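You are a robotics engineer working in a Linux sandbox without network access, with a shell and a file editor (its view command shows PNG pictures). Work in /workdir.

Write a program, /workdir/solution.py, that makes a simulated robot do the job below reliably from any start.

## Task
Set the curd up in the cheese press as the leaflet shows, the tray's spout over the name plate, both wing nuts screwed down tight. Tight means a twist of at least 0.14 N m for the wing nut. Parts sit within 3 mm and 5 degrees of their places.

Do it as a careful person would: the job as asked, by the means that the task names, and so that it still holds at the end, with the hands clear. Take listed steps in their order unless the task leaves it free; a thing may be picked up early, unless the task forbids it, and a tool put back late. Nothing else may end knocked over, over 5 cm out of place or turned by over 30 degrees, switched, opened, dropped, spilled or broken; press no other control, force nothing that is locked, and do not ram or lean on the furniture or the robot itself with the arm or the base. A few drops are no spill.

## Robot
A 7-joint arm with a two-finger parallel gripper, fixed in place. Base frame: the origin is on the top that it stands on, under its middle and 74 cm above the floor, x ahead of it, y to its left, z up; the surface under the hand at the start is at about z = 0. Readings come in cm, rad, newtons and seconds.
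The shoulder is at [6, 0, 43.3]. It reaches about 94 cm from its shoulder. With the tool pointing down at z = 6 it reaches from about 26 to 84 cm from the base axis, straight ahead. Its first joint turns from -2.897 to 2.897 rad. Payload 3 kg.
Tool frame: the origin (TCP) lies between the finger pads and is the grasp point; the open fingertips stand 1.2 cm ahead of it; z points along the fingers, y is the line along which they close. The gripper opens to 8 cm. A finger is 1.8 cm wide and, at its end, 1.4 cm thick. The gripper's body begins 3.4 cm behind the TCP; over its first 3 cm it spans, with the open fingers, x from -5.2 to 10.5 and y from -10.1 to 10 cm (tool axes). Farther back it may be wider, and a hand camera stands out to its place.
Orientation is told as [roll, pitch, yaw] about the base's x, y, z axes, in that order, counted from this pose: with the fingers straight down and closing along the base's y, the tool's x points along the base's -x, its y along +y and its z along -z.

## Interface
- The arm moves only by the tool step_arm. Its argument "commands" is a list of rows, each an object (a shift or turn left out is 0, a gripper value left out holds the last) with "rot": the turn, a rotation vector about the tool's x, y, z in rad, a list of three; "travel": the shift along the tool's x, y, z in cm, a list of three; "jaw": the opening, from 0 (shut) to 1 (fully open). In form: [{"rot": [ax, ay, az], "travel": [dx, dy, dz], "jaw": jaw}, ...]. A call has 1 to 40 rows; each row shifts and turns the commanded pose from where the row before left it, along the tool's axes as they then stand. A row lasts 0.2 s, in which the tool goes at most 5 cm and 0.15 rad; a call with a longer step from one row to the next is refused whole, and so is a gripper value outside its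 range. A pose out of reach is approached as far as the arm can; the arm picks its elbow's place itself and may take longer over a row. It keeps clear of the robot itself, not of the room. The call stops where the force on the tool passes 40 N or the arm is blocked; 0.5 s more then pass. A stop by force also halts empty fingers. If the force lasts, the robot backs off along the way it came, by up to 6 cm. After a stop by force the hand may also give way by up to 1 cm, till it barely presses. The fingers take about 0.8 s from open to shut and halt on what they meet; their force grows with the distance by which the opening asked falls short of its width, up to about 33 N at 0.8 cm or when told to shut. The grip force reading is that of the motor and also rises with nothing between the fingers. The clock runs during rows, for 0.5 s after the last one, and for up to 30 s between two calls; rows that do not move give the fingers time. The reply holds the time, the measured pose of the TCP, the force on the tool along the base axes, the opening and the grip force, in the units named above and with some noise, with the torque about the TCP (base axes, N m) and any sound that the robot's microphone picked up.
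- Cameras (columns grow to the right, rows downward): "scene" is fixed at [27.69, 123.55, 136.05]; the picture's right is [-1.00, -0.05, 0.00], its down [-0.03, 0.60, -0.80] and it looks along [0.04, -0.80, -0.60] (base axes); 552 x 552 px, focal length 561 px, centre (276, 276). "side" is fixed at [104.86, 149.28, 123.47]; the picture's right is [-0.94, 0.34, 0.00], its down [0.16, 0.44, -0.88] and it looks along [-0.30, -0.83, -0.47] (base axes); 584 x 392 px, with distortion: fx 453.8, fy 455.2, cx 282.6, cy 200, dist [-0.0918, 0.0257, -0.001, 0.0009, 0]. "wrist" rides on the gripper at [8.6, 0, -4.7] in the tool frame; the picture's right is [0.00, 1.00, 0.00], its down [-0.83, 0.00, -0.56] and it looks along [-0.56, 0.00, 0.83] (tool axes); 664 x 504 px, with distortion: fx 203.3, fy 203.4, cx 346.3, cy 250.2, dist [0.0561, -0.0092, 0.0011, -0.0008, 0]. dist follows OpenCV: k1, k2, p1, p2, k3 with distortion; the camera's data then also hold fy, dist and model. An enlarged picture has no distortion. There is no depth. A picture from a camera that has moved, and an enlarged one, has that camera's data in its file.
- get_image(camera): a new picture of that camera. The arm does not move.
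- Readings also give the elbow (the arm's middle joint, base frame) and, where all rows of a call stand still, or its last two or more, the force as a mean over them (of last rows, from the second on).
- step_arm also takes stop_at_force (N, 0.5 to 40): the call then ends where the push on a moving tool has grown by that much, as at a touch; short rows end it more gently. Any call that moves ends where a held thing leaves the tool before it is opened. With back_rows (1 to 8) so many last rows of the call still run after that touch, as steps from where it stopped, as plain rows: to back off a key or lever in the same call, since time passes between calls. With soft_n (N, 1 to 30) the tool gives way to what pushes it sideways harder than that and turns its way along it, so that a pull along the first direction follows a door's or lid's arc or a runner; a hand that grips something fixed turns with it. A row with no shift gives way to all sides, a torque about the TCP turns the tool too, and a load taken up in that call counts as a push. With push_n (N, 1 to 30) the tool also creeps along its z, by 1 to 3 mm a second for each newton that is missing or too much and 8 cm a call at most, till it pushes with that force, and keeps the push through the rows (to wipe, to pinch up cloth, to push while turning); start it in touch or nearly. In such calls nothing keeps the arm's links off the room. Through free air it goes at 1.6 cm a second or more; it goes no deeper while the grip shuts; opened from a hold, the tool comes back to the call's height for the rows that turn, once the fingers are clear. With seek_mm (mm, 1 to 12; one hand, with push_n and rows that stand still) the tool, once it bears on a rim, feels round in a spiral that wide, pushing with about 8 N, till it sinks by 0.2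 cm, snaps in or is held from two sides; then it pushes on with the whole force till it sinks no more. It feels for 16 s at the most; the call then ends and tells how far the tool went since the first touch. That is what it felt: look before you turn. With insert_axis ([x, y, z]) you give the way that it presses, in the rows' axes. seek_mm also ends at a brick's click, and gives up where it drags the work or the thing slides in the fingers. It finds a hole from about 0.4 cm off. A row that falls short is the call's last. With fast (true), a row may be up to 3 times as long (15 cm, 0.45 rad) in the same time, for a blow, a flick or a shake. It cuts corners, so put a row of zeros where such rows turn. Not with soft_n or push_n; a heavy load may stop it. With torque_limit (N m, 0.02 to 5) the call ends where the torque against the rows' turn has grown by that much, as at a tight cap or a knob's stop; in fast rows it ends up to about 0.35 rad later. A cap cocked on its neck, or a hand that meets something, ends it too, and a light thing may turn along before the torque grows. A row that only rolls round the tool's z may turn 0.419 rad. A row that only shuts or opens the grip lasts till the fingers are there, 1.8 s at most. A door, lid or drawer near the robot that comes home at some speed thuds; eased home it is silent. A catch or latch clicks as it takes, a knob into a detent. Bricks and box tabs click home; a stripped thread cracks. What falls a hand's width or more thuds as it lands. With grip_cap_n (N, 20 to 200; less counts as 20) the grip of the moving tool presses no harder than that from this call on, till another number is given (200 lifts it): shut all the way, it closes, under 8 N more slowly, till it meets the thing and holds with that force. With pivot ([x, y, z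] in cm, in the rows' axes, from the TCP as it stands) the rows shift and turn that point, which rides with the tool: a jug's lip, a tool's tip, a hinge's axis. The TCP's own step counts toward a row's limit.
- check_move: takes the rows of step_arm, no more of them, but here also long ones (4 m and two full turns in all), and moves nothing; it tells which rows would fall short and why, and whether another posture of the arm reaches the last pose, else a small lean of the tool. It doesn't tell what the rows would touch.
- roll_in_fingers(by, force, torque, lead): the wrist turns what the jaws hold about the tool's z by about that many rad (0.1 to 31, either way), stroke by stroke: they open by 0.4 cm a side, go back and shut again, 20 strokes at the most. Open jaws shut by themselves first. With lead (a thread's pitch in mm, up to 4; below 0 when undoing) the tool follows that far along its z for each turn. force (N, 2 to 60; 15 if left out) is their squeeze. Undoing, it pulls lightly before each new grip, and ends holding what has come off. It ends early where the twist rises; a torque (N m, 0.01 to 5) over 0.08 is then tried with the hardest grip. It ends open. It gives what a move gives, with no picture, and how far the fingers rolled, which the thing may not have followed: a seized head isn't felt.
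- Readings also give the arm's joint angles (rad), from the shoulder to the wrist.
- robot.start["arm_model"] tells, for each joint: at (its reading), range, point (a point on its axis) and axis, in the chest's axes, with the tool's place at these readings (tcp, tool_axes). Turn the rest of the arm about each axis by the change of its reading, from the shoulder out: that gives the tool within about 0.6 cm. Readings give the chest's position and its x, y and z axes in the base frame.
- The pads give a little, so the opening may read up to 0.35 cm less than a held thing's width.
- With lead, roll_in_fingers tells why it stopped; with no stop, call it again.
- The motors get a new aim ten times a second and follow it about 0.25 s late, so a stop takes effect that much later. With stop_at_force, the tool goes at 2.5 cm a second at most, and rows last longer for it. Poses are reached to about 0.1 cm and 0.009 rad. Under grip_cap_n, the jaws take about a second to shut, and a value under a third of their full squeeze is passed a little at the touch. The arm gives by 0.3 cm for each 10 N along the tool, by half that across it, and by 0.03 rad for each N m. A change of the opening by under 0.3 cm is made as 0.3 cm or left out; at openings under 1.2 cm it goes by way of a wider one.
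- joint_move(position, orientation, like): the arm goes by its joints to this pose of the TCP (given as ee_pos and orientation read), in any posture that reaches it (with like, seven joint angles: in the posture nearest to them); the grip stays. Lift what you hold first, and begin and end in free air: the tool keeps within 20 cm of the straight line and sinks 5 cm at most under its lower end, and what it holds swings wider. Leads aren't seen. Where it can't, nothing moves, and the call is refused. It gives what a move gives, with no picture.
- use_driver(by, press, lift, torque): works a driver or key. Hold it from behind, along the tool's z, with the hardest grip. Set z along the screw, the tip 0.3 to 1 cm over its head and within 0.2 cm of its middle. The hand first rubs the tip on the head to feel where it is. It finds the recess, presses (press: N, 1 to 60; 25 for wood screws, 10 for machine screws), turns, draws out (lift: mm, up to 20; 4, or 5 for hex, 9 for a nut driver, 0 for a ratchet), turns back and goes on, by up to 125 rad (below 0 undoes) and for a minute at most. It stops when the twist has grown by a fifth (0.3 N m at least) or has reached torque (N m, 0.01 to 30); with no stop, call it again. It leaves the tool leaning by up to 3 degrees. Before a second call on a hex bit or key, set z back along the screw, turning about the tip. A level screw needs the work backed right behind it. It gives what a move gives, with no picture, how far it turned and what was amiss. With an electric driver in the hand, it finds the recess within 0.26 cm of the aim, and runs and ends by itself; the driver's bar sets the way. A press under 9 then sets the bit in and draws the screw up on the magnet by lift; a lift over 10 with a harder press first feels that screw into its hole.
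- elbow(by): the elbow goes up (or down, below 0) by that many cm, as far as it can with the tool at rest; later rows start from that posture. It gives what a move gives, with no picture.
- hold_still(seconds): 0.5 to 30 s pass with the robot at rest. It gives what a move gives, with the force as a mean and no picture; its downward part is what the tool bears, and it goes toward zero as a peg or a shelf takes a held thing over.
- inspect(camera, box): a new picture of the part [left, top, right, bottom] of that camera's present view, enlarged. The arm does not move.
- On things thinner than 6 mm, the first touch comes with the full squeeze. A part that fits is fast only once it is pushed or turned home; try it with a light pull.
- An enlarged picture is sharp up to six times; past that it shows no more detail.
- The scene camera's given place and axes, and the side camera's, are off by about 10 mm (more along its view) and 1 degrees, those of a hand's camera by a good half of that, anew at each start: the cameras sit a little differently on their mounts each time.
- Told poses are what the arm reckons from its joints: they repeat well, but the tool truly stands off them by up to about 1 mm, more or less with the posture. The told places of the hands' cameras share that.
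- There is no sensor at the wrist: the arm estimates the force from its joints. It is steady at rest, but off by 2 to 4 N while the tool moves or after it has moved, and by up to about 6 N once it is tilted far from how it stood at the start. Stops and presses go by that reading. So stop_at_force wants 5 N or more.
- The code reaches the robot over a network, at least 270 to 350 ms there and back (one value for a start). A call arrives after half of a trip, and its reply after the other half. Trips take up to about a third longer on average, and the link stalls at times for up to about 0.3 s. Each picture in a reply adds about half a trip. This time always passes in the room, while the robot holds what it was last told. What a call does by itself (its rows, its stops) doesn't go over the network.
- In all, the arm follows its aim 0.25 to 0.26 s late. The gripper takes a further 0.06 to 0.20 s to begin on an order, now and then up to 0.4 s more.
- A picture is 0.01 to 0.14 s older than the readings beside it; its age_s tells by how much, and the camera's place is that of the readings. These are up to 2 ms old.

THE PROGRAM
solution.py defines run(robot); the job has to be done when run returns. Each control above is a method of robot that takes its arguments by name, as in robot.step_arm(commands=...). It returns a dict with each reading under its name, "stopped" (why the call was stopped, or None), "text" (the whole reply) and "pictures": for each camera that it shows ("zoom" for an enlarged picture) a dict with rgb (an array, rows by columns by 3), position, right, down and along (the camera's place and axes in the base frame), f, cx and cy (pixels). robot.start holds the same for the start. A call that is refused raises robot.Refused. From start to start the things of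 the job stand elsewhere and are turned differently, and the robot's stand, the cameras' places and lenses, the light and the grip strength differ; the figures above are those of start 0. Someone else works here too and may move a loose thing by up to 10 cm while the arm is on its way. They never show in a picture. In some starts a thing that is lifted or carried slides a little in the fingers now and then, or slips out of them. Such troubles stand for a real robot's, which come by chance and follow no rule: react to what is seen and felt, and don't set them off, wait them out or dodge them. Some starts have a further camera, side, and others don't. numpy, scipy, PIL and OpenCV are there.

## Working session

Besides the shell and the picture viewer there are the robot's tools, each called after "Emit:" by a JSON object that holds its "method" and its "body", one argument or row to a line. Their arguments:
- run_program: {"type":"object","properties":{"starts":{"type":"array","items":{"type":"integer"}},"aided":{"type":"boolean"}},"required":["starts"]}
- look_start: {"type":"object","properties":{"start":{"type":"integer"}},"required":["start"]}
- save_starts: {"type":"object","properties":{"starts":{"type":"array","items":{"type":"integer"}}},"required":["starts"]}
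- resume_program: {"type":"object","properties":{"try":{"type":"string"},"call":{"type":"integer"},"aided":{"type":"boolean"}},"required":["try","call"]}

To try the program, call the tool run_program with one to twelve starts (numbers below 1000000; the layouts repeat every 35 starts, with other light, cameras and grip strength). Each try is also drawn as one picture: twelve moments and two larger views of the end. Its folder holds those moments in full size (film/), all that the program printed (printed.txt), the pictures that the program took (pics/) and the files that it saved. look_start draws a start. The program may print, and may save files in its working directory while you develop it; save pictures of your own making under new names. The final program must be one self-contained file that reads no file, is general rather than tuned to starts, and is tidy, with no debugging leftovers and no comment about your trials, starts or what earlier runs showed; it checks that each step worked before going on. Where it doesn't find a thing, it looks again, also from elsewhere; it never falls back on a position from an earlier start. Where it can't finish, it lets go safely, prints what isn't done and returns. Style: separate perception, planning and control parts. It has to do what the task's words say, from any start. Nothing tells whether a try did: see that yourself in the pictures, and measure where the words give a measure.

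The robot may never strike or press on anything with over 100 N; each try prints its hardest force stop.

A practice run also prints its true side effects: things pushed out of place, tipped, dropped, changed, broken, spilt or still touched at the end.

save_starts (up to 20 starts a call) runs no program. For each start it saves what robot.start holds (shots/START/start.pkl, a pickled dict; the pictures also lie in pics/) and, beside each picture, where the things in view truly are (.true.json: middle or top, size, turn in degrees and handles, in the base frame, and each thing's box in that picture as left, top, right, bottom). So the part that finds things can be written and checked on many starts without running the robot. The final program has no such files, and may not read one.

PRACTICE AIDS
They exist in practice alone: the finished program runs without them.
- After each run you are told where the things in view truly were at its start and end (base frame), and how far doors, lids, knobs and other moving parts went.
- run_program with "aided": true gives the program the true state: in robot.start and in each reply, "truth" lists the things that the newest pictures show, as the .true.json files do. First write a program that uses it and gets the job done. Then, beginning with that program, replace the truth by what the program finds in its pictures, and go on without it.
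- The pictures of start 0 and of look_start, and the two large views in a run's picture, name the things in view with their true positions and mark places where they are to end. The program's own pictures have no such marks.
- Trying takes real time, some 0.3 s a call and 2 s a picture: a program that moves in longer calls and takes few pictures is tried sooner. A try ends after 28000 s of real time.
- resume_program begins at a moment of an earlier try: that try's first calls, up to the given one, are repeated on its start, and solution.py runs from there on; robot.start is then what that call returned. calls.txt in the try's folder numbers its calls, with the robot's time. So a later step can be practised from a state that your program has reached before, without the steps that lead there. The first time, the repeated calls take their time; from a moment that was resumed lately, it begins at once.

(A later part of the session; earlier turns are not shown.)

Emit:
{"method": "run_program", "body": {
  "starts": [192,227,148,153,156,123,159,126,127,134,137,129]
}}

```text
start 192: the program ran to its end; ended at 1436 s after 517 calls; force stops 0; side effects: none; picture: runs/068_start192/film.png
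truly, at the start (base frame, cm): whey tray middle [75.9, 25.3, 2.3], turned -135.0 degrees; drained curd middle [81.5, 41.8, 3.1], turned 41.0 degrees; cheese mould middle [62.4, 39.2, 4.5], turned -19.0 degrees; follower disc middle [72.5, 52.0, 2.2], turned -79.0 degrees; pressure block middle [47.4, -12.6, 2.6], turned -97.0 degrees; press crossbar middle [43.1, 25.3, 1.9], turned 89.0 degrees; press spring middle [39.5, 3.3, 2.6], turned -133.0 degrees; thick washer middle [45.6, 3.2, 2.3], turned -135.0 degrees; press spring middle [54.3, -8.9, 1.4], turned -43.0 degrees; thick washer middle [40.7, -1.8, 2.3], turned -135.0 degrees; wing nut middle [32.1, -4.9, 2.1], turned 52.0 degrees; wing nut middle [29.2, -2.2, 2.1], turned -100.0 degrees; yellow t-shirt middle [64.5, -14.4, 3.2], its own corners (two of the hem, then the upper outer ends) [[60.1, -10.3, 0.2], [64.2, -13.7, 0.1], [59.8, -23.8, 0.1], [66.5, -5.3, 0.1]], the middle of its top edge [69.8, -20.9, 0.3], 19% lying open; cheese press bed middle [56.9, 15.9, 9.7], turned -135.0 degrees; grey dairy board middle [55.5, 17.3, 1.3], turned -135.0 degrees; folded green t-shirt middle [40.7, -36.4, 3.1], turned 46.0 degrees
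truly, at the end (base frame, cm): whey tray middle [56.1, 16.8, 4.8], turned -135.0 degrees; drained curd middle [56.9, 15.9, 6.5], turned -62.0 degrees; cheese mould middle [56.9, 15.9, 7.4], turned 157.0 degrees; follower disc middle [71.1, 59.6, 1.6], turned -85.0 degrees; pressure block middle [47.4, -12.6, 2.6], turned -97.0 degrees; press crossbar middle [43.1, 25.3, 1.9], turned 89.0 degrees; press spring middle [39.5, 3.3, 2.6], turned -133.0 degrees; thick washer middle [45.6, 3.2, 2.3], turned -135.0 degrees; press spring middle [54.3, -8.9, 1.4], turned -43.0 degrees; thick washer middle [40.7, -1.8, 2.3], turned -135.0 degrees; wing nut middle [32.3, -4.7, 2.0], turned 52.0 degrees; wing nut middle [29.2, -2.0, 2.0], turned -100.0 degrees

start 227: the program ran to its end; ended at 2435 s after 1195 calls; force stops 0; side effects: none; picture: runs/068_start227/film.png
truly, at the start (base frame, cm): whey tray middle [75.9, 25.3, 2.3], turned -135.0 degrees; drained curd middle [81.5, 41.8, 3.1], turned 41.0 degrees; cheese mould middle [62.4, 39.2, 4.5], turned -19.0 degrees; follower disc middle [72.5, 52.0, 2.2], turned -79.0 degrees; pressure block middle [47.4, -12.6, 2.6], turned -97.0 degrees; press crossbar middle [43.1, 25.3, 1.9], turned 89.0 degrees; press spring middle [39.5, 3.3, 2.6], turned -133.0 degrees; thick washer middle [45.6, 3.2, 2.3], turned -135.0 degrees; press spring middle [54.3, -8.9, 1.4], turned -43.0 degrees; thick washer middle [40.7, -1.8, 2.3], turned -135.0 degrees; wing nut middle [32.1, -4.9, 2.1], turned 52.0 degrees; wing nut middle [29.2, -2.2, 2.1], turned -100.0 degrees
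truly, at the end (base frame, cm): whey tray middle [56.2, 16.8, 4.8], turned -135.0 degrees; drained curd middle [56.9, 15.9, 6.5], turned 115.0 degrees; cheese mould middle [57.0, 15.9, 7.4], turned -19.0 degrees; follower disc middle [57.0, 15.9, 10.5], turned -165.0 degrees; pressure block middle [57.1, 15.9, 11.3], turned -176.0 degrees; press crossbar middle [57.0, 16.0, 13.4], turned 45.0 degrees; press spring middle [63.0, 22.0, 15.5], turned -122.0 degrees; thick washer middle [42.9, -12.6, 2.3], turned 31.0 degrees; press spring middle [50.9, 10.0, 15.5], turned 139.0 degrees; thick washer middle [63.0, 22.0, 17.1], turned 128.0 degrees; wing nut middle [32.3, -4.7, 2.0], turned 52.0 degrees; wing nut middle [29.2, -2.0, 2.0], turned -100.0 degrees; cheese press bed middle [56.9, 15.9, 9.7], turned -135.0 degrees; grey dairy board middle [55.5, 17.3, 1.3], turned -135.0 degrees

start 148: the program ran to its end; ended at 1481 s after 697 calls; force stops 0; side effects: none; picture: runs/068_start148/film.png
truly, at the start (base frame, cm): whey tray middle [40.8, 56.5, 2.3], turned -90.0 degrees; drained curd middle [32.5, 69.7, 3.6], turned -80.0 degrees; cheese mould middle [26.7, 54.3, 4.5], turned -169.0 degrees; follower disc middle [16.6, 70.4, 2.8], turned 2.0 degrees; pressure block middle [42.5, 3.5, 2.6], turned 82.0 degrees; press crossbar middle [16.4, 53.3, 1.9], turned 94.0 degrees; press spring middle [31.4, 16.1, 2.6], turned -164.0 degrees; thick washer middle [35.0, 19.5, 2.3], turned -90.0 degrees; press spring middle [46.6, 35.8, 2.6], turned -44.0 degrees; thick washer middle [35.0, 12.5, 2.3], turned -90.0 degrees; wing nut middle [15.0, 33.2, 1.2], turned -159.0 degrees; wing nut middle [25.9, 6.4, 2.1], turned -87.0 degrees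; yellow t-shirt middle [60.8, 20.5, 3.2], its own corners (two of the hem, then the upper outer ends) [[54.7, 20.2, 0.2], [60.1, 20.7, 0.1], [64.2, 10.4, 0.1], [55.8, 28.3, 0.1]], the middle of its top edge [69.1, 19.6, 0.3], 19% lying open; cheese press bed middle [34.0, 36.5, 9.7], turned -90.0 degrees; grey dairy board middle [32.0, 36.5, 1.3], turned -90.0 degrees; cheese press leaflet middle [61.4, 61.1, 13.3], turned -95.0 degrees
truly, at the end (base frame, cm): whey tray middle [32.8, 36.5, 4.8], turned -90.0 degrees; drained curd middle [34.2, 36.4, 6.5], turned -9.0 degrees; cheese mould middle [34.1, 36.5, 7.4], turned -130.0 degrees; follower disc middle [34.1, 36.5, 10.5], turned 18.0 degrees; pressure block middle [34.1, 36.6, 11.3], turned 95.0 degrees; press crossbar middle [34.0, 36.5, 13.4], turned 90.0 degrees; press spring middle [34.1, 28.0, 15.5], turned -146.0 degrees; thick washer middle [34.0, 27.9, 17.1], turned -64.0 degrees; press spring middle [33.9, 45.0, 15.5], turned -88.0 degrees; thick washer middle [34.1, 45.0, 17.1], turned -119.0 degrees; wing nut middle [34.0, 28.0, 18.5], turned 177.0 degrees; wing nut middle [34.0, 45.0, 18.5], turned 2.0 degrees; cheese press bed middle [34.0, 36.5, 9.7], turned -90.0 degrees; grey dairy board middle [32.0, 36.5, 1.3], turned -90.0 degrees; cheese press leaflet middle [61.4, 61.1, 13.3], turned -95.0 degrees

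start 153: the program ran to its end; ended at 1432 s after 700 calls; force stops 0; side effects: none; picture: runs/068_start153/film.png
truly, at the start (base frame, cm): whey tray middle [68.8, 18.2, 2.3], turned -135.0 degrees; drained curd middle [68.2, 32.2, 3.6], turned -135.0 degrees; cheese mould middle [55.1, 29.0, 4.5], turned -135.0 degrees; follower disc middle [60.6, 40.5, 2.8], turned -54.0 degrees; pressure block middle [38.7, -24.7, 2.0], turned 81.0 degrees; press crossbar middle [42.4, 20.2, 1.9], turned 49.0 degrees; press spring middle [58.7, 21.8, 2.6], turned -163.0 degrees; thick washer middle [38.5, -3.9, 2.3], turned -135.0 degrees; press spring middle [51.3, -6.6, 2.6], turned 85.0 degrees; thick washer middle [33.6, -8.8, 2.3], turned -135.0 degrees; wing nut middle [28.1, -3.3, 2.1], turned 43.0 degrees; wing nut middle [21.6, -8.6, 2.1], turned -131.0 degrees; yellow t-shirt middle [57.5, -21.4, 3.2], its own corners (two of the hem, then the upper outer ends) [[53.0, -17.3, 0.2], [57.2, -20.7, 0.1], [52.8, -30.9, 0.1], [59.4, -12.4, 0.1]], the middle of its top edge [62.7, -28.0, 0.3], 19% lying open; folded green t-shirt middle [33.6, -43.5, 3.1], turned 46.0 degrees; folded blue t-shirt middle [32.6, -43.1, 1.0], turned 44.0 degrees
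truly, at the end (base frame, cm): whey tray middle [49.0, 9.8, 4.8], turned -135.0 degrees; drained curd middle [49.9, 8.9, 6.5], turned 155.0 degrees; cheese mould middle [49.8, 8.9, 7.4], turned -102.0 degrees; follower disc middle [49.8, 8.9, 10.5], turned -83.0 degrees; pressure block middle [49.8, 8.9, 11.3], turned 127.0 degrees; press crossbar middle [49.8, 8.8, 13.4], turned 45.0 degrees; press spring middle [43.8, 2.8, 15.5], turned 145.0 degrees; thick washer middle [55.9, 14.9, 17.1], turned -36.0 degrees; press spring middle [55.9, 14.9, 15.5], turned 58.0 degrees; thick washer middle [43.9, 2.9, 17.1], turned 180.0 degrees; wing nut middle [55.9, 14.8, 18.5], turned -58.0 degrees; wing nut middle [43.8, 2.9, 18.5], turned 135.0 degrees; cheese press bed middle [49.9, 8.9, 9.7], turned -135.0 degrees; grey dairy board middle [48.4, 10.3, 1.3], turned -135.0 degrees; cheese press leaflet middle [87.8, 4.1, 13.3], turned -134.0 degrees

start 156: the program ran to its end; ended at 1740 s after 832 calls; force stops 0; side effects: none; picture: runs/068_start156/film.png
truly, at the start (base frame, cm): whey tray middle [40.8, 66.5, 2.3], turned -90.0 degrees; drained curd middle [25.8, 65.8, 3.6], turned 175.0 degrees; cheese mould middle [40.0, 77.5, 4.5], turned -170.0 degrees; follower disc middle [17.6, 77.7, 2.8], turned 158.0 degrees; pressure block middle [51.2, 16.1, 1.4], turned -159.0 degrees; press crossbar middle [14.9, 45.6, 1.4], turned 89.0 degrees; press spring middle [42.8, 53.3, 2.6], turned 106.0 degrees; thick washer middle [35.0, 29.5, 2.3], turned -90.0 degrees; press spring middle [46.8, 44.6, 2.6], turned 125.0 degrees; thick washer middle [35.0, 22.5, 2.3], turned -90.0 degrees; wing nut middle [34.5, 13.9, 2.1], turned -71.0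 degrees; wing nut middle [26.7, 18.7, 2.1], turned 91.0 degrees; cheese press bed middle [34.0, 46.5, 9.7], turned -90.0 degrees; grey dairy board middle [32.0, 46.5, 1.3], turned -90.0 degrees
truly, at the end (base frame, cm): whey tray middle [32.9, 46.4, 4.8], turned -90.0 degrees; drained curd middle [33.9, 46.4, 6.5], turned 177.0 degrees; cheese mould middle [34.0, 46.4, 7.4], turned -20.0 degrees; follower disc middle [34.0, 46.4, 10.5], turned -32.0 degrees; pressure block middle [34.1, 46.5, 11.3], turned 154.0 degrees; press crossbar middle [34.0, 46.4, 13.4], turned -90.0 degrees; press spring middle [34.0, 38.0, 15.5], turned 120.0 degrees; thick washer middle [33.9, 38.0, 17.1], turned 150.0 degrees; press spring middle [34.0, 55.0, 15.5], turned 172.0 degrees; thick washer middle [34.0, 55.0, 17.1], turned 163.0 degrees; wing nut middle [34.0, 38.0, 18.5], turned -90.0 degrees; wing nut middle [34.0, 55.0, 18.5], turned -90.0 degrees; cheese press bed middle [34.0, 46.5, 9.7], turned -90.0 degrees; grey dairy board middle [32.0, 46.5, 1.3], turned -90.0 degrees; cheese press leaflet middle [62.5, 64.9, 13.3], turned -86.0 degrees

start 123: the program ran to its end; ended at 1474 s after 708 calls; force stops 0; side effects: none; picture: runs/068_start123/film.png
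truly, at the start (base frame, cm): whey tray middle [65.5, 20.0, 2.3], turned -143.0 degrees; drained curd middle [72.1, 33.7, 3.6], turned -2.0 degrees; cheese mould middle [51.0, 35.4, 4.5], turned -86.0 degrees; follower disc middle [60.4, 46.9, 2.4], turned 157.0 degrees; pressure block middle [39.5, -20.4, 2.6], turned -52.0 degrees; press crossbar middle [36.8, 25.3, 0.7], turned 45.0 degrees; press spring middle [67.5, 9.0, 2.6], turned 93.0 degrees; thick washer middle [38.5, -3.9, 2.3], turned -135.0 degrees; press spring middle [60.8, -3.9, 0.8], turned 42.0 degrees; thick washer middle [33.6, -8.8, 2.3], turned -135.0 degrees; wing nut middle [31.3, -14.0, 2.1], turned 60.0 degrees; wing nut middle [25.5, -3.5, 2.3], turned -135.0 degrees; yellow t-shirt middle [57.5, -21.4, 3.2], its own corners (two of the hem, then the upper outer ends) [[53.0, -17.3, 0.2], [57.2, -20.7, 0.1], [52.8, -30.9, 0.1], [59.4, -12.4, 0.1]], the middle of its top edge [62.7, -28.0, 0.3], 19% lying open; folded green t-shirt middle [33.6, -43.5, 3.1], turned 46.0 degrees; folded blue t-shirt middle [32.6, -43.1, 1.0], turned 44.0 degrees
truly, at the end (base frame, cm): whey tray middle [49.0, 9.7, 4.8], turned -135.0 degrees; drained curd middle [49.9, 8.8, 6.5], turned 65.0 degrees; cheese mould middle [49.8, 8.8, 7.4], turned 140.0 degrees; follower disc middle [49.9, 8.8, 10.5], turned -129.0 degrees; pressure block middle [49.9, 8.9, 11.3], turned -20.0 degrees; press crossbar middle [49.8, 8.9, 13.4], turned -135.0 degrees; press spring middle [55.9, 14.9, 15.5], turned 128.0 degrees; thick washer middle [55.8, 14.8, 17.1], turned 176.0 degrees; press spring middle [43.8, 2.9, 15.5], turned -172.0 degrees; thick washer middle [43.8, 2.9, 17.1], turned 179.0 degrees; wing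 nut middle [55.8, 14.9, 18.5], turned -136.0 degrees; wing nut middle [43.8, 2.8, 18.5], turned 90.0 degrees; cheese press bed middle [49.8, 8.9, 9.7], turned -135.0 degrees; grey dairy board middle [48.4, 10.3, 1.3], turned -135.0 degrees; cheese press leaflet middle [89.7, 5.3, 13.3], turned -135.0 degrees

start 159: the program ran to its end; ended at 1557 s after 789 calls; force stops 0; side effects: none; picture: runs/068_start159/film.png
truly, at the start (base frame, cm): whey tray middle [40.8, 61.5, 2.3], turned -90.0 degrees; drained curd middle [30.5, 71.0, 3.6], turned -90.0 degrees; cheese mould middle [25.5, 61.8, 4.5], turned 1.0 degrees; follower disc middle [18.6, 72.3, 2.8], turned 5.0 degrees; pressure block middle [47.8, 16.7, 2.6], turned 158.0 degrees; press crossbar middle [15.0, 41.7, 1.7], turned -67.0 degrees; press spring middle [45.3, 29.0, 2.6], turned -36.0 degrees; thick washer middle [35.0, 24.5, 2.3], turned -90.0 degrees; press spring middle [50.4, 37.2, 0.8], turned 90.0 degrees; thick washer middle [35.0, 17.5, 2.3], turned -90.0 degrees; wing nut middle [23.9, 53.8, 2.1], turned 167.0 degrees; wing nut middle [26.4, 6.5, 1.0], turned 75.0 degrees; cheese press bed middle [34.0, 41.5, 9.7], turned -90.0 degrees; grey dairy board middle [32.0, 41.5, 1.3], turned -90.0 degrees
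truly, at the end (base frame, cm): whey tray middle [32.8, 41.5, 4.8], turned -90.0 degrees; drained curd middle [34.0, 41.6, 6.5], turned -161.0 degrees; cheese mould middle [33.9, 41.5, 7.4], turned -14.0 degrees; follower disc middle [34.1, 41.6, 10.5], turned -31.0 degrees; pressure block middle [34.1, 41.6, 11.3], turned 7.0 degrees; press crossbar middle [33.9, 41.5, 13.4], turned -90.0 degrees; press spring middle [34.0, 50.0, 15.5], turned -60.0 degrees; thick washer middle [33.9, 50.0, 17.1], turned 180.0 degrees; press spring middle [34.0, 33.0, 15.5], turned -36.0 degrees; thick washer middle [34.0, 33.0, 17.1], turned -135.0 degrees; wing nut middle [34.0, 33.0, 18.5], turned 88.0 degrees; wing nut middle [34.0, 50.0, 18.5], turned -94.0 degrees; cheese press bed middle [34.0, 41.5, 9.7], turned -90.0 degrees; grey dairy board middle [32.0, 41.5, 1.3], turned -90.0 degrees; cheese press leaflet middle [62.8, 64.8, 13.3], turned -85.0 degrees

start 126: the program ran to its end; ended at 1358 s after 688 calls; force stops 0; side effects: none; picture: runs/068_start126/film.png
truly, at the start (base frame, cm): whey tray middle [35.8, 61.5, 2.3], turned -90.0 degrees; drained curd middle [35.8, 74.5, 3.6], turned 78.0 degrees; cheese mould middle [17.5, 62.9, 4.5], turned -176.0 degrees; follower disc middle [18.6, 76.4, 2.6], turned 174.0 degrees; pressure block middle [41.5, 19.2, 2.6], turned -157.0 degrees; press crossbar middle [10.7, 39.9, 1.9], turned -161.0 degrees; press spring middle [35.4, 23.1, 2.6], turned -52.0 degrees; thick washer middle [30.0, 24.5, 2.3], turned -90.0 degrees; press spring middle [44.9, 51.6, 1.4], turned -154.0 degrees; thick washer middle [30.0, 17.5, 2.3], turned -90.0 degrees; wing nut middle [14.2, 26.2, 2.0],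 turned -171.0 degrees; wing nut middle [20.5, 15.5, 2.3], turned -90.0 degrees; yellow t-shirt middle [55.8, 25.5, 3.2], its own corners (two of the hem, then the upper outer ends) [[49.7, 25.2, 0.2], [55.1, 25.7, 0.1], [59.2, 15.4, 0.1], [50.8, 33.3, 0.1]], the middle of its top edge [64.1, 24.6, 0.3], 19% lying open; cheese press bed middle [29.0, 41.5, 9.7], turned -90.0 degrees; grey dairy board middle [27.0, 41.5, 1.3], turned -90.0 degrees; cheese press leaflet middle [58.2, 66.1, 13.3], turned -87.0 degrees
truly, at the end (base frame, cm): whey tray middle [27.8, 41.5, 4.8], turned -90.0 degrees; drained curd middle [28.9, 41.5, 6.5], turned -105.0 degrees; cheese mould middle [29.0, 41.6, 7.4], turned -42.0 degrees; follower disc middle [29.1, 41.6, 10.5], turned -22.0 degrees; pressure block middle [29.1, 41.6, 11.3], turned 53.0 degrees; press crossbar middle [29.0, 41.5, 13.4], turned -90.0 degrees; press spring middle [28.9, 32.9, 15.5], turned 17.0 degrees; thick washer middle [29.1, 33.0, 17.1], turned 176.0 degrees; press spring middle [29.0, 50.0, 15.5], turned -173.0 degrees; thick washer middle [29.0, 50.0, 17.1], turned -117.0 degrees; wing nut middle [29.0, 33.0, 18.5], turned -116.0 degrees; wing nut middle [29.0, 50.0, 18.5], turned 89.0 degrees; cheese press bed middle [29.0, 41.5, 9.7], turned -90.0 degrees; grey dairy board middle [27.0, 41.5, 1.3], turned -90.0 degrees; cheese press leaflet middle [58.2, 66.1, 13.3], turned -87.0 degrees

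start 127: the program ran to its end; ended at 1424 s after 729 calls; force stops 0; side effects: none; picture: runs/068_start127/film.png
truly, at the start (base frame, cm): whey tray middle [38.0, 66.5, 2.3], turned -178.0 degrees; drained curd middle [32.4, 79.2, 3.6], turned 21.0 degrees; cheese mould middle [23.5, 64.5, 4.5], turned -90.0 degrees; follower disc middle [17.3, 73.6, 2.8], turned 160.0 degrees; pressure block middle [43.0, 17.0, 2.6], turned -90.0 degrees; press crossbar middle [15.4, 37.9, 1.8], turned 14.0 degrees; press spring middle [50.3, 49.1, 0.8], turned -86.0 degrees; thick washer middle [35.0, 29.5, 2.3], turned -90.0 degrees; press spring middle [29.9, 27.6, 2.6], turned 167.0 degrees; thick washer middle [35.0, 22.5, 2.3], turned -90.0 degrees; wing nut middle [17.8, 53.2, 2.0], turned 175.0 degrees; wing nut middle [25.5, 20.5, 2.3], turned -90.0 degrees
truly, at the end (base frame, cm): whey tray middle [32.8, 46.6, 4.8], turned -90.0 degrees; drained curd middle [34.0, 46.5, 6.5], turned 159.0 degrees; cheese mould middle [34.0, 46.6, 7.4], turned -141.0 degrees; follower disc middle [34.0, 46.6, 10.5], turned 90.0 degrees; pressure block middle [34.0, 46.6, 11.3], turned -113.0 degrees; press crossbar middle [34.0, 46.4, 13.4], turned 90.0 degrees; press spring middle [34.1, 38.0, 15.5], turned -67.0 degrees; thick washer middle [34.0, 38.1, 17.1], turned 148.0 degrees; press spring middle [34.0, 54.9, 15.5], turned 126.0 degrees; thick washer middle [34.0, 55.1, 17.1], turned 146.0 degrees; wing nut middle [34.0, 38.0, 18.5], turned -180.0 degrees; wing nut middle [34.0, 55.0, 18.5], turned 45.0 degrees; cheese press bed middle [34.0, 46.5, 9.7], turned -90.0 degrees; grey dairy board middle [32.0, 46.5, 1.3], turned -90.0 degrees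; cheese press leaflet middle [60.7, 77.0, 13.3], turned -94.0 degrees

start 134: the program ran to its end; ended at 1413 s after 692 calls; force stops 0; side effects: none; picture: runs/068_start134/film.png
truly, at the start (base frame, cm): whey tray middle [35.8, 61.5, 2.3], turned -90.0 degrees; drained curd middle [29.7, 74.7, 3.6], turned 119.0 degrees; cheese mould middle [21.7, 61.8, 4.5], turned -179.0 degrees; follower disc middle [13.6, 71.2, 2.8], turned -156.0 degrees; pressure block middle [45.0, 9.3, 2.0], turned -162.0 degrees; press crossbar middle [8.9, 51.9, 1.3], turned 95.0 degrees; press spring middle [41.3, 30.9, 2.6], turned -170.0 degrees; thick washer middle [30.0, 24.5, 2.3], turned -90.0 degrees; press spring middle [44.8, 45.3, 0.8], turned -90.0 degrees; thick washer middle [30.0, 17.5, 2.3], turned -90.0 degrees; wing nut middle [37.5, 8.5, 2.0], turned 38.0 degrees; wing nut middle [20.5, 15.5, 2.3], turned -90.0 degrees; yellow t-shirt middle [55.8, 25.5, 3.2], its own corners (two of the hem, then the upper outer ends) [[49.7, 25.2, 0.2], [55.1, 25.7, 0.1], [59.2, 15.4, 0.1], [50.8, 33.3, 0.1]], the middle of its top edge [64.1, 24.6, 0.3], 19% lying open; cheese press bed middle [29.0, 41.5, 9.7], turned -90.0 degrees; grey dairy board middle [27.0, 41.5, 1.3], turned -90.0 degrees; cheese press leaflet middle [58.8, 58.7, 13.3], turned -89.0 degrees
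truly, at the end (base frame, cm): whey tray middle [27.8, 41.5, 4.8], turned -90.0 degrees; drained curd middle [29.0, 41.5, 6.5], turned -11.0 degrees; cheese mould middle [29.1, 41.6, 7.4], turned 148.0 degrees; follower disc middle [29.1, 41.6, 10.5], turned -39.0 degrees; pressure block middle [29.1, 41.6, 11.3], turned -117.0 degrees; press crossbar middle [29.0, 41.6, 13.4], turned -90.0 degrees; press spring middle [29.0, 50.0, 15.5], turned -177.0 degrees; thick washer middle [29.0, 33.0, 17.1], turned -77.0 degrees; press spring middle [29.1, 33.0, 15.5], turned 66.0 degrees; thick washer middle [29.1, 49.9, 17.1], turned -120.0 degrees; wing nut middle [29.0, 50.0, 18.5], turned -90.0 degrees; wing nut middle [29.0, 33.0, 18.5], turned 91.0 degrees; cheese press bed middle [29.0, 41.5, 9.7], turned -90.0 degrees; grey dairy board middle [27.0, 41.5, 1.3], turned -90.0 degrees; cheese press leaflet middle [58.8, 58.7, 13.3], turned -89.0 degrees

start 137: the program ran to its end; ended at 1610 s after 781 calls; force stops 0; side effects: none; picture: runs/068_start137/film.png
truly, at the start (base frame, cm): whey tray middle [35.8, 63.8, 2.3], turned -170.0 degrees; drained curd middle [27.0, 77.0, 3.2], turned 178.0 degrees; cheese mould middle [23.5, 59.2, 4.5], turned -74.0 degrees; follower disc middle [10.1, 74.6, 2.5], turned -144.0 degrees; pressure block middle [40.6, 12.6, 2.6], turned 142.0 degrees; press crossbar middle [10.0, 40.4, 1.6], turned -83.0 degrees; press spring middle [24.6, 21.3, 2.6], turned -8.0 degrees; thick washer middle [30.0, 24.5, 2.3], turned -90.0 degrees; press spring middle [42.5, 46.0, 2.6], turned -148.0 degrees; thick washer middle [30.0, 17.5, 2.3], turned -90.0 degrees; wing nut middle [30.7, 11.5, 2.1],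 turned 61.0 degrees; wing nut middle [21.5, 12.4, 2.1], turned 147.0 degrees; cheese press bed middle [29.0, 41.5, 9.7], turned -90.0 degrees; grey dairy board middle [27.0, 41.5, 1.3], turned -90.0 degrees; yellow t-shirt middle [55.8, 25.5, 3.2], its own corners (two of the hem, then the upper outer ends) [[49.7, 25.2, 0.2], [55.1, 25.7, 0.1], [59.2, 15.4, 0.1], [50.8, 33.3, 0.1]], the middle of its top edge [64.1, 24.6, 0.3], 19% lying open; cheese press leaflet middle [57.6, 58.0, 13.3], turned -96.0 degrees
truly, at the end (base frame, cm): whey tray middle [27.9, 41.5, 4.8], turned -90.0 degrees; drained curd middle [29.0, 41.5, 6.5], turned -78.0 degrees; cheese mould middle [29.1, 41.4, 7.4], turned -104.0 degrees; follower disc middle [29.0, 41.5, 10.5], turned -88.0 degrees; pressure block middle [29.0, 41.5, 11.3], turned 169.0 degrees; press crossbar middle [29.0, 41.6, 13.4], turned -90.0 degrees; press spring middle [29.1, 33.0, 15.5], turned -52.0 degrees; thick washer middle [29.0, 33.0, 17.1], turned 167.0 degrees; press spring middle [28.9, 50.0, 15.5], turned -139.0 degrees; thick washer middle [29.0, 50.0, 17.1], turned -178.0 degrees; wing nut middle [29.0, 50.0, 18.5], turned -93.0 degrees; wing nut middle [29.0, 33.0, 18.5], turned 9.0 degrees; cheese press bed middle [29.0, 41.5, 9.7], turned -90.0 degrees; grey dairy board middle [27.0, 41.5, 1.3], turned -90.0 degrees; cheese press leaflet middle [57.6, 58.0, 13.3], turned -96.0 degrees

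start 129: the program ran to its end; ended at 1546 s after 761 calls; force stops 0; side effects: none; picture: runs/068_start129/film.png
truly, at the start (base frame, cm): whey tray middle [40.8, 51.5, 2.3], turned -90.0 degrees; drained curd middle [30.6, 64.8, 3.6], turned -73.0 degrees; cheese mould middle [19.4, 48.2, 4.5], turned -15.0 degrees; follower disc middle [13.6, 60.0, 2.2], turned 3.0 degrees; pressure block middle [43.0, 2.0, 2.6], turned -90.0 degrees; press crossbar middle [15.2, 26.8, 1.8], turned -142.0 degrees; press spring middle [47.6, 30.4, 2.6], turned 142.0 degrees; thick washer middle [35.0, 14.5, 2.3], turned -90.0 degrees; press spring middle [45.2, 14.7, 2.6], turned -136.0 degrees; thick washer middle [35.0, 7.5, 2.3], turned -90.0 degrees; wing nut middle [30.2, 4.6, 2.1], turned -148.0 degrees; wing nut middle [25.5, 5.5, 2.3], turned -90.0 degrees; grey dairy board middle [32.0, 31.5, 1.3], turned -90.0 degrees; cheese press bed middle [34.0, 31.5, 9.7], turned -90.0 degrees
truly, at the end (base frame, cm): whey tray middle [32.8, 31.6, 4.8], turned -90.0 degrees; drained curd middle [34.0, 31.5, 6.5], turned 164.0 degrees; cheese mould middle [34.0, 31.5, 7.4], turned -57.0 degrees; follower disc middle [34.0, 31.6, 10.5], turned 48.0 degrees; pressure block middle [34.0, 31.7, 11.3], turned -58.0 degrees; press crossbar middle [34.0, 31.5, 13.4], turned 90.0 degrees; press spring middle [34.1, 40.1, 15.5], turned -24.0 degrees; thick washer middle [34.0, 22.9, 17.1], turned -7.0 degrees; press spring middle [34.1, 23.0, 15.5], turned -68.0 degrees; thick washer middle [34.1, 40.1, 17.1], turned -134.0 degrees; wing nut middle [34.0, 40.0, 18.5], turned -174.0 degrees; wing nut middle [34.0, 23.0, 18.5], turned -179.0 degrees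; cheese press bed middle [34.0, 31.5, 9.7], turned -90.0 degrees; grey dairy board middle [32.0, 31.5, 1.3], turned -90.0 degrees; cheese press leaflet middle [60.2, 56.6, 13.3], turned -89.0 degrees
```

```bash
cd /workdir; sed -n '/STEP curd/,$p' runs/068_start192/log.txt | grep -v "press \[\|SURVEY" | cut -c1-190 | head -75
```

```text
[57|123] STEP curd 0  cpu 37
[63|141]  exam curd at [-35.67  -1.02   3.04] axis [-0.34  0.    0.94] [0.82, 0.83]
[63|141]   plan seat=False 4.0+0.1 tilt 45>45 lean 20 grip [0.33 1.12 2.96] w 5.9 cpu 16
[67|179]  exam mould at [-20.26 -12.66   4.48] axis [-0.  0.  1.] [0.79, 0.72]
[78|198]   hand 0.85 d [-0.02  0.01  0.08] rot [-0.1 -0.1 -0. ] w 7.34
[82|203]   hand 0.79 d [ 0.   -0.01  0.01] rot [-0.  0.  0.] w 7.34
[86|211]   plan seat=False 4.0+0.1 tilt 45>45 lean 20 grip [0.33 1.12 2.96] w 5.9 cpu 17
[95|244]      STOP row 3: the held thing left the tool [80.76, 41.38, 3.94] [-0.1, 0.0, 5.2]
[101|254]   close True 5.86 5.22 3.5 first (5.22, 3.4) mean 3.3
[104|258]   hand 0.60 d [-0.17  0.02  0.02] rot [-0.2 -2.5  0.6] w 5.2
[108|281]   hand 0.65 d [-0.    0.02  0.03] rot [-0.2  0.5  0.6] w 5.2
[119|300]  exam curd at [-20.2  -14.02   3.59] axis [-0.  0.  1.] [0.86, 0.91]
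[119|300]   plan seat=True 0.1+0.4 tilt 0>0 lean 0 grip [0.  0.  3.3] w 5.8 cpu 0
[127|318]      STOP row 3: the held thing left the tool [61.4, 39.99, 4.57] [1.2, -0.4, 2.0]
[133|328]   close True 5.8 5.16 2.9 first (5.16, 3.3) mean 2.7
[136|331]   hand 0.87 d [-0.14  0.01  0.21] rot [ 0.1 -0.2  0. ] w 5.16
[140|356]   hand 0.70 d [ 0.02 -0.01  0.04] rot [-0.   0.4  0.1] w 5.16
[140|356]   seat shift [-0.   -0.03  0.  ]
[146|367]   lower True [-0.01  0.01 -0.12] drop 0.0 F [0.5 0.1 1.5]
[152|376]   seat check curd: 0.84 off [-0.03  0.05 -0.06] tilt 0.2 ok
[152|376] STEP mould 0  cpu 121
[156|387]  exam mould at [ -4.07 -12.13   4.48] axis [-0.  0.  1.] [0.77, 0.81]
[156|387]   plan seat=True 0.1+0.2 tilt 0>0 lean 0 grip [0.  0.  5.3] w 7.4 cpu 0
[167|405]   hand 0.81 d [-0.06 -0.    0.03] rot [ 0.2 -0.1 -0. ] w 7.32
[171|416]   hand 0.77 d [ 0.03  0.01 -0.01] rot [-0.1 -0.1 -0. ] w 7.32
[171|416]   seat shift [0.   0.03 0.  ]
[175|430]   lower True [ 0.08 -0.02 -0.1 ] drop 0.0 F [-0.9  2.5  3.9]
[181|439]   seat check mould: 0.79 off [ 0.01  0.05 -0.07] tilt 0.1 ok
[181|439] STEP follower 0  cpu 127
[186|450]  exam follower at [-36.49 -14.73   2.07] axis [-0.25 -0.02  0.97] [0.7, 0.81]
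[186|450]   plan seat=False 3.5+0.1 tilt 25>25 lean 14 grip [0.2  1.33 1.94] w 5.8 cpu 7
[191|468] Setback with the follower: the follower has gone from under the hand
[214|514]  exam follower at [-38.48 -20.68   1.52] axis [0. 0. 1.] [0.86, 0.79]
[214|514] Setback with the follower: no way to take it was found
[237|582]  exam follower at [-38.55 -20.67   1.57] axis [-0.  0.  1.] [0.84, 0.82]
[237|582] Setback with the follower: no way to take it was found
[263|667]  exam follower at [-38.54 -20.69   1.57] axis [-0. -0.  1.] [0.86, 0.48]
[263|667] Setback with the follower: no way to take it was found
[286|737]  exam follower at [-38.55 -20.69   1.53] axis [-0. -0.  1.] [0.86, 0.69]
[286|737] Setback with the follower: no way to take it was found
[309|805]  exam follower at [-38.56 -20.66   1.5 ] axis [-0. -0.  1.] [0.87, 0.84]
[309|805] Setback with the follower: no way to take it was found
[335|888]  exam follower at [-38.53 -20.7    1.5 ] axis [-0. -0.  1.] [0.88, 0.8]
[335|888] Setback with the follower: no way to take it was found
[358|956]  exam follower at [-38.58 -20.61   1.5 ] axis [-0. -0.  1.] [0.85, 0.82]
[358|956] Setback with the follower: no way to take it was found
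[381|1029]  exam follower at [-38.67 -20.69   1.52] axis [-0. -0.  1.] [0.88, 0.34]
[381|1029] Setback with the follower: no way to take it was found
[407|1111]  exam follower at [-38.53 -20.71   1.51] axis [-0. -0.  1.] [0.84, 0.54]
[407|1111]   plan seat=False 7.0+0.1 tilt 45>45 lean 0 grip [-1.19 -1.06  2.01] w 5.6 cpu 6
[416|1137]   close False 5.6 0.0 23.0 
[418|1141] Setback with the follower: the fingers did not close on the follower as they should
[441|1188]  exam follower at [-40.82 -20.92   1.53] axis [-0. -0.  1.] [0.7, 0.9]
[441|1188] Setback with the follower: no way to take it was found
[465|1259]  exam follower at [-40.79 -20.86   1.53] axis [-0. -0.  1.] [0.86, 0.78]
[465|1259] Setback with the follower: no way to take it was found
[490|1343]  exam follower at [-40.81 -20.99   1.56] axis [-0. -0.  1.] [0.37, 0.89]
[490|1343] Setback with the follower: no way to take it was found
[514|1416]  exam follower at [-40.77 -20.93   1.52] axis [-0. -0.  1.] [0.84, 0.81]
[514|1416] Setback with the follower: no way to take it was found
[514|1416] Stopped: the follower gave too many setbacks. Not done: seat a follower, seat a block, seat a crossbar, seat a spring, seat a spring, seat a washer, seat a washer, seat a wing nut
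[517|1436] END cpu 536
```

```bash
cd /workdir && grep "STEP\|Setback\|close" runs/068_start227/log.txt | cut -c1-150 | head -50; echo; sed -n '/STEP washer/,$p' runs/068_start227/log.txt | grep -v "press \[" | cut -c1-190 | head -70
```

```text
[25|59] STEP tray 0  cpu 23
[43|100] Setback with the tray: the part has slipped from the fingers
[69|161] Setback with the tray: the tray has gone from under the hand
[121|264] STEP curd 0  cpu 88
[166|393]   close True 5.84 5.23 4.1 first (5.23, 4.1) mean 4.0
[198|464]   close True 5.8 5.23 4.3 first (5.23, 3.5) mean 3.0
[217|514] STEP mould 0  cpu 175
[246|570] STEP follower 0  cpu 181
[306|677] STEP block 0  cpu 201
[337|734] STEP crossbar 0  cpu 207
[373|798] STEP spring -1  cpu 216
[412|875] STEP spring 1  cpu 224
[451|946] STEP washer -1  cpu 231
[474|986] Setback with the washer: the part has slipped from the fingers
[530|1088] STEP washer 1  cpu 253
[539|1107] Setback with the washer: the washer is not where it was noted
[571|1170] Setback with the washer: the washer has gone from under the hand
[599|1227] Setback with the washer: the washer is not where it was noted
[923|1829] Setback with the washer: the washer has gone from under the hand
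[944|1876] Setback with the washer: the washer is not where it was noted
[969|1929] Setback with the washer: the washer is not where it was noted
[998|2001] Setback with the washer: the washer is not where it was noted
[1019|2047] Setback with the washer: the washer is not where it was noted
[1044|2094] Setback with the washer: the washer is not where it was noted
[1076|2171] Setback with the washer: the washer is not where it was noted
[1096|2210] Setback with the washer: the washer is not where it was noted
[1127|2280] Setback with the washer: the washer is not where it was noted
[1164|2371] Setback with the washer: the washer is not where it was noted
[1192|2430] Setback with the washer: the washer is not where it was noted

[451|946] STEP washer -1  cpu 231
[458|957]  exam washer at [17.02  1.02  2.21] axis [-0.  0.  1.] [0.88, 0.84]
[458|957]   plan seat=True 1.0+0.2 tilt 0>0 lean 0 grip [0.  0.  0.7] w 2.4 cpu 1
[471|979]   hand 0.85 d [0.01 0.02 0.01] rot [-0.   0.1 -0. ] w 2.27
[472|982]      STOP the held thing left the tool [45.56, 3.12, 11.65] [-0.6, 0.5, -1.9]
[474|986] Setback with the washer: the part has slipped from the fingers
[494|1015] SURVEY ['was[24.  1.]', 'was[ 0. -6.]', 'win[32. -3.]', 'win[32. -7.]']
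[499|1034]  exam washer at [23.97  1.1   2.24] axis [-0.  0.  1.] [0.89, 0.71]
[499|1034]   plan seat=True 1.5+0.5 tilt 0>0 lean 0 grip [0.  0.  0.7] w 2.4 cpu 1
[512|1054]   hand 0.84 d [0.03 0.01 0.02] rot [-0.1  0.4  0. ] w 2.27
[516|1062]   hand 0.87 d [ 0.02 -0.   -0.02] rot [ 0.   0.3 -0. ] w 2.25
[516|1062]   seat shift [-0.02  0.17  0.  ]
[518|1064]   hand 0.87 d [ 0. -0. -0.] rot [ 0.  0. -0.] w 2.25
[518|1064]   seat shift [0.01 0.12 0.  ]
[524|1075]   lower True [ 0.04  0.02 -0.06] drop 0.0 F [0.7 0.9 1.8]
[530|1088]   seat check washer: 0.77 off [ 0.07  0.11 -0.13] tilt 0.3 ok
[530|1088] STEP washer 1  cpu 253
[539|1107] Setback with the washer: the washer is not where it was noted
[557|1135] SURVEY ['was[21. -7.]', 'win[32. -3.]', 'win[32. -7.]']
[564|1159]  exam washer at [20.44 -6.43  2.41] axis [-0.89 -0.46  0.01] [0.56, 0.36]
[564|1159]   plan seat=False 4.5+0.3 tilt 46>46 lean 91 grip [-0.42  0.    1.39] w 2.4 cpu 1
[571|1170] Setback with the washer: the washer has gone from under the hand
[590|1202] SURVEY ['was[-4.  4.]', 'win[32. -3.]', 'win[32. -7.]']
[599|1227] Setback with the washer: the washer is not where it was noted
[622|1268] SURVEY ['was[21. -6.]', 'win[32. -7.]', 'win[32. -3.]']
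[627|1297]  exam washer at [20.55 -6.47  2.42] axis [0.9  0.43 0.  ] [0.46, 0.5]
[627|1297]   plan seat=False 1.6+0.1 tilt 25>25 lean 90 grip [-0.65  0.62  0.26] w 0.6 cpu 11
[639|1326]   hand 0.74 d [ 0.08 -0.05 -0.07] rot [ 0.5  1.7 -2.8] w 0.47
[645|1338]   hand 0.89 d [0.08 0.   0.14] rot [-0.1 -2.5 -0.1] w 0.47
[656|1353]  exam washer at [ 20.29 -13.67   2.47] axis [ 0.22  0.98 -0.01] [0.44, 0.63]
[656|1353]   plan seat=False 4.1+0.3 tilt 45>45 lean 90 grip [-0.42  0.    1.39] w 2.4 cpu 1
[671|1376]   hand 0.83 d [-0.06  0.02  0.03] rot [-0.3  0.6  0.2] w 2.13
[677|1388]   hand 0.80 d [0. 0. 0.] rot [-0.   0.1 -0. ] w 2.13
[687|1404]  exam washer at [29.86 10.39  2.18] axis [-0.53  0.85 -0.  ] [0.58, 0.59]
[687|1404]   plan seat=False 1.3+0.1 tilt 25>25 lean 90 grip [-0.77 -0.09  0.61] w 2.4 cpu 8
[698|1430]   hand 0.94 d [ 0.05  0.01 -0.05] rot [-0.1  0.6 -0. ] w 2.15
[702|1437]   hand 0.92 d [ 0.01  0.   -0.01] rot [-0.  -0.1 -0. ] w 2.15
[712|1454]  exam washer at [29.82 10.3   2.23] axis [-0.72  0.69 -0.  ] [0.59, 0.6]
[712|1454]   plan seat=False 5.2+0.3 tilt 45>45 lean 90 grip [-0.42  0.    1.39] w 2.4 cpu 1
[723|1472]   hand 0.77 d [ 0.01  0.01 -0.01] rot [ 0.3 -0.1 -0.4] w 2.13
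[727|1480]   hand 0.79 d [ 0.02  0.   -0.01] rot [ 0.  -0.1 -0. ] w 2.13
[737|1496]  exam washer at [29.85 10.33  2.18] axis [-0.52  0.85 -0.  ] [0.56, 0.6]
[737|1496]   plan seat=False 1.2+0.1 tilt 25>25 lean 90 grip [-0.77 -0.03  0.61] w 2.4 cpu 8
[749|1522]   hand 0.92 d [0.08 0.01 0.01] rot [-0.1  0.2 -0.1] w 2.15
[753|1530]   hand 0.92 d [ 0.01  0.   -0.01] rot [-0.  -0.1  0. ] w 2.15
[763|1547]  exam washer at [29.81 10.38  2.45] axis [-0.74  0.67 -0.03] [0.16, 0.56]
[763|1547]   plan seat=False 4.1+0.3 tilt 47>47 lean 92 grip [-0.42  0.    1.39] w 2.4 cpu 1
[775|1566]   hand 0.76 d [-0.03  0.01  0.09] rot [-0.3 -1.8  0.2] w 2.11
[779|1574]   hand 0.78 d [0. 0. 0.] rot [-0.  0. -0.] w 2.11
[788|1590]  exam washer at [29.85 10.42  2.16] axis [-0.53  0.85 -0.  ] [0.57, 0.58]
[788|1590]   plan seat=False 1.3+0.1 tilt 25>25 lean 90 grip [-0.77 -0.08  0.61] w 2.4 cpu 9
[799|1616]   hand 0.94 d [ 0.01  0.01 -0.06] rot [-0.1  0.4 -0.1] w 2.15
[803|1624]   hand 0.91 d [ 0.01  0.   -0.01] rot [-0.  -0.1  0. ] w 2.15
[813|1640]  exam washer at [29.83 10.27  2.43] axis [-0.75  0.66 -0.01] [0.38, 0.51]
[813|1640]   plan seat=False 4.1+0.3 tilt 46>46 lean 91 grip [-0.42  0.    1.39] w 2.4 cpu 1
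[825|1659]   hand 0.75 d [-0.02  0.01  0.1 ] rot [ 0.  -0.7 -0.1] w 2.11
[829|1667]   hand 0.80 d [-0.  0.  0.] rot [ 0.  0. -0.] w 2.11
[839|1683]  exam washer at [29.91 10.46  2.44] axis [-0.52  0.85 -0.  ] [0.11, 0.63]
[839|1683]   plan seat=False 4.1+0.3 tilt 45>45 lean 90 grip [-0.42  0.    1.39] w 2.4 cpu 1
[850|1701]   hand 0.78 d [-0.06  0.02  0.08] rot [-0.1 -0.6  0. ] w 2.11
[855|1713]   hand 0.79 d [-0.05 -0.    0.03] rot [ 0.1  0.2 -0. ] w 2.11
[866|1731]  exam washer at [30.43 10.23  2.22] axis [ 0.96  0.28 -0.  ] [0.6, 0.59]
[866|1731]   plan seat=False 5.4+0.3 tilt 45>45 lean 90 grip [-0.42  0.    1.39] w 2.4 cpu 1
[878|1748]   hand 0.82 d [0.04 0.02 0.02] rot [-0.2  0.2  0.1] w 2.13
[883|1759]   hand 0.81 d [ 0.02  0.01 -0.01] rot [-0.   0.1 -0. ] w 2.13
[893|1775]  exam washer at [29.91 10.35  2.42] axis [-0.53  0.85  0.  ] [0.31, 0.51]
[893|1775]   plan seat=False 4.1+0.3 tilt 45>45 lean 90 grip [-0.42  0.    1.39] w 2.4 cpu 1
[905|1794]   hand 0.63 d [-0.05 -0.    0.07] rot [ 0.1 -3.2 -0.1] w 2.11
[909|1804]   hand 0.78 d [-0.15  0.01  0.25] rot [-0.2  3.3  0.1] w 2.11
[918|1820]  exam washer at [30.21 10.43  2.44] axis [ 0.24  0.97 -0.01] [0.09, 0.62]
```

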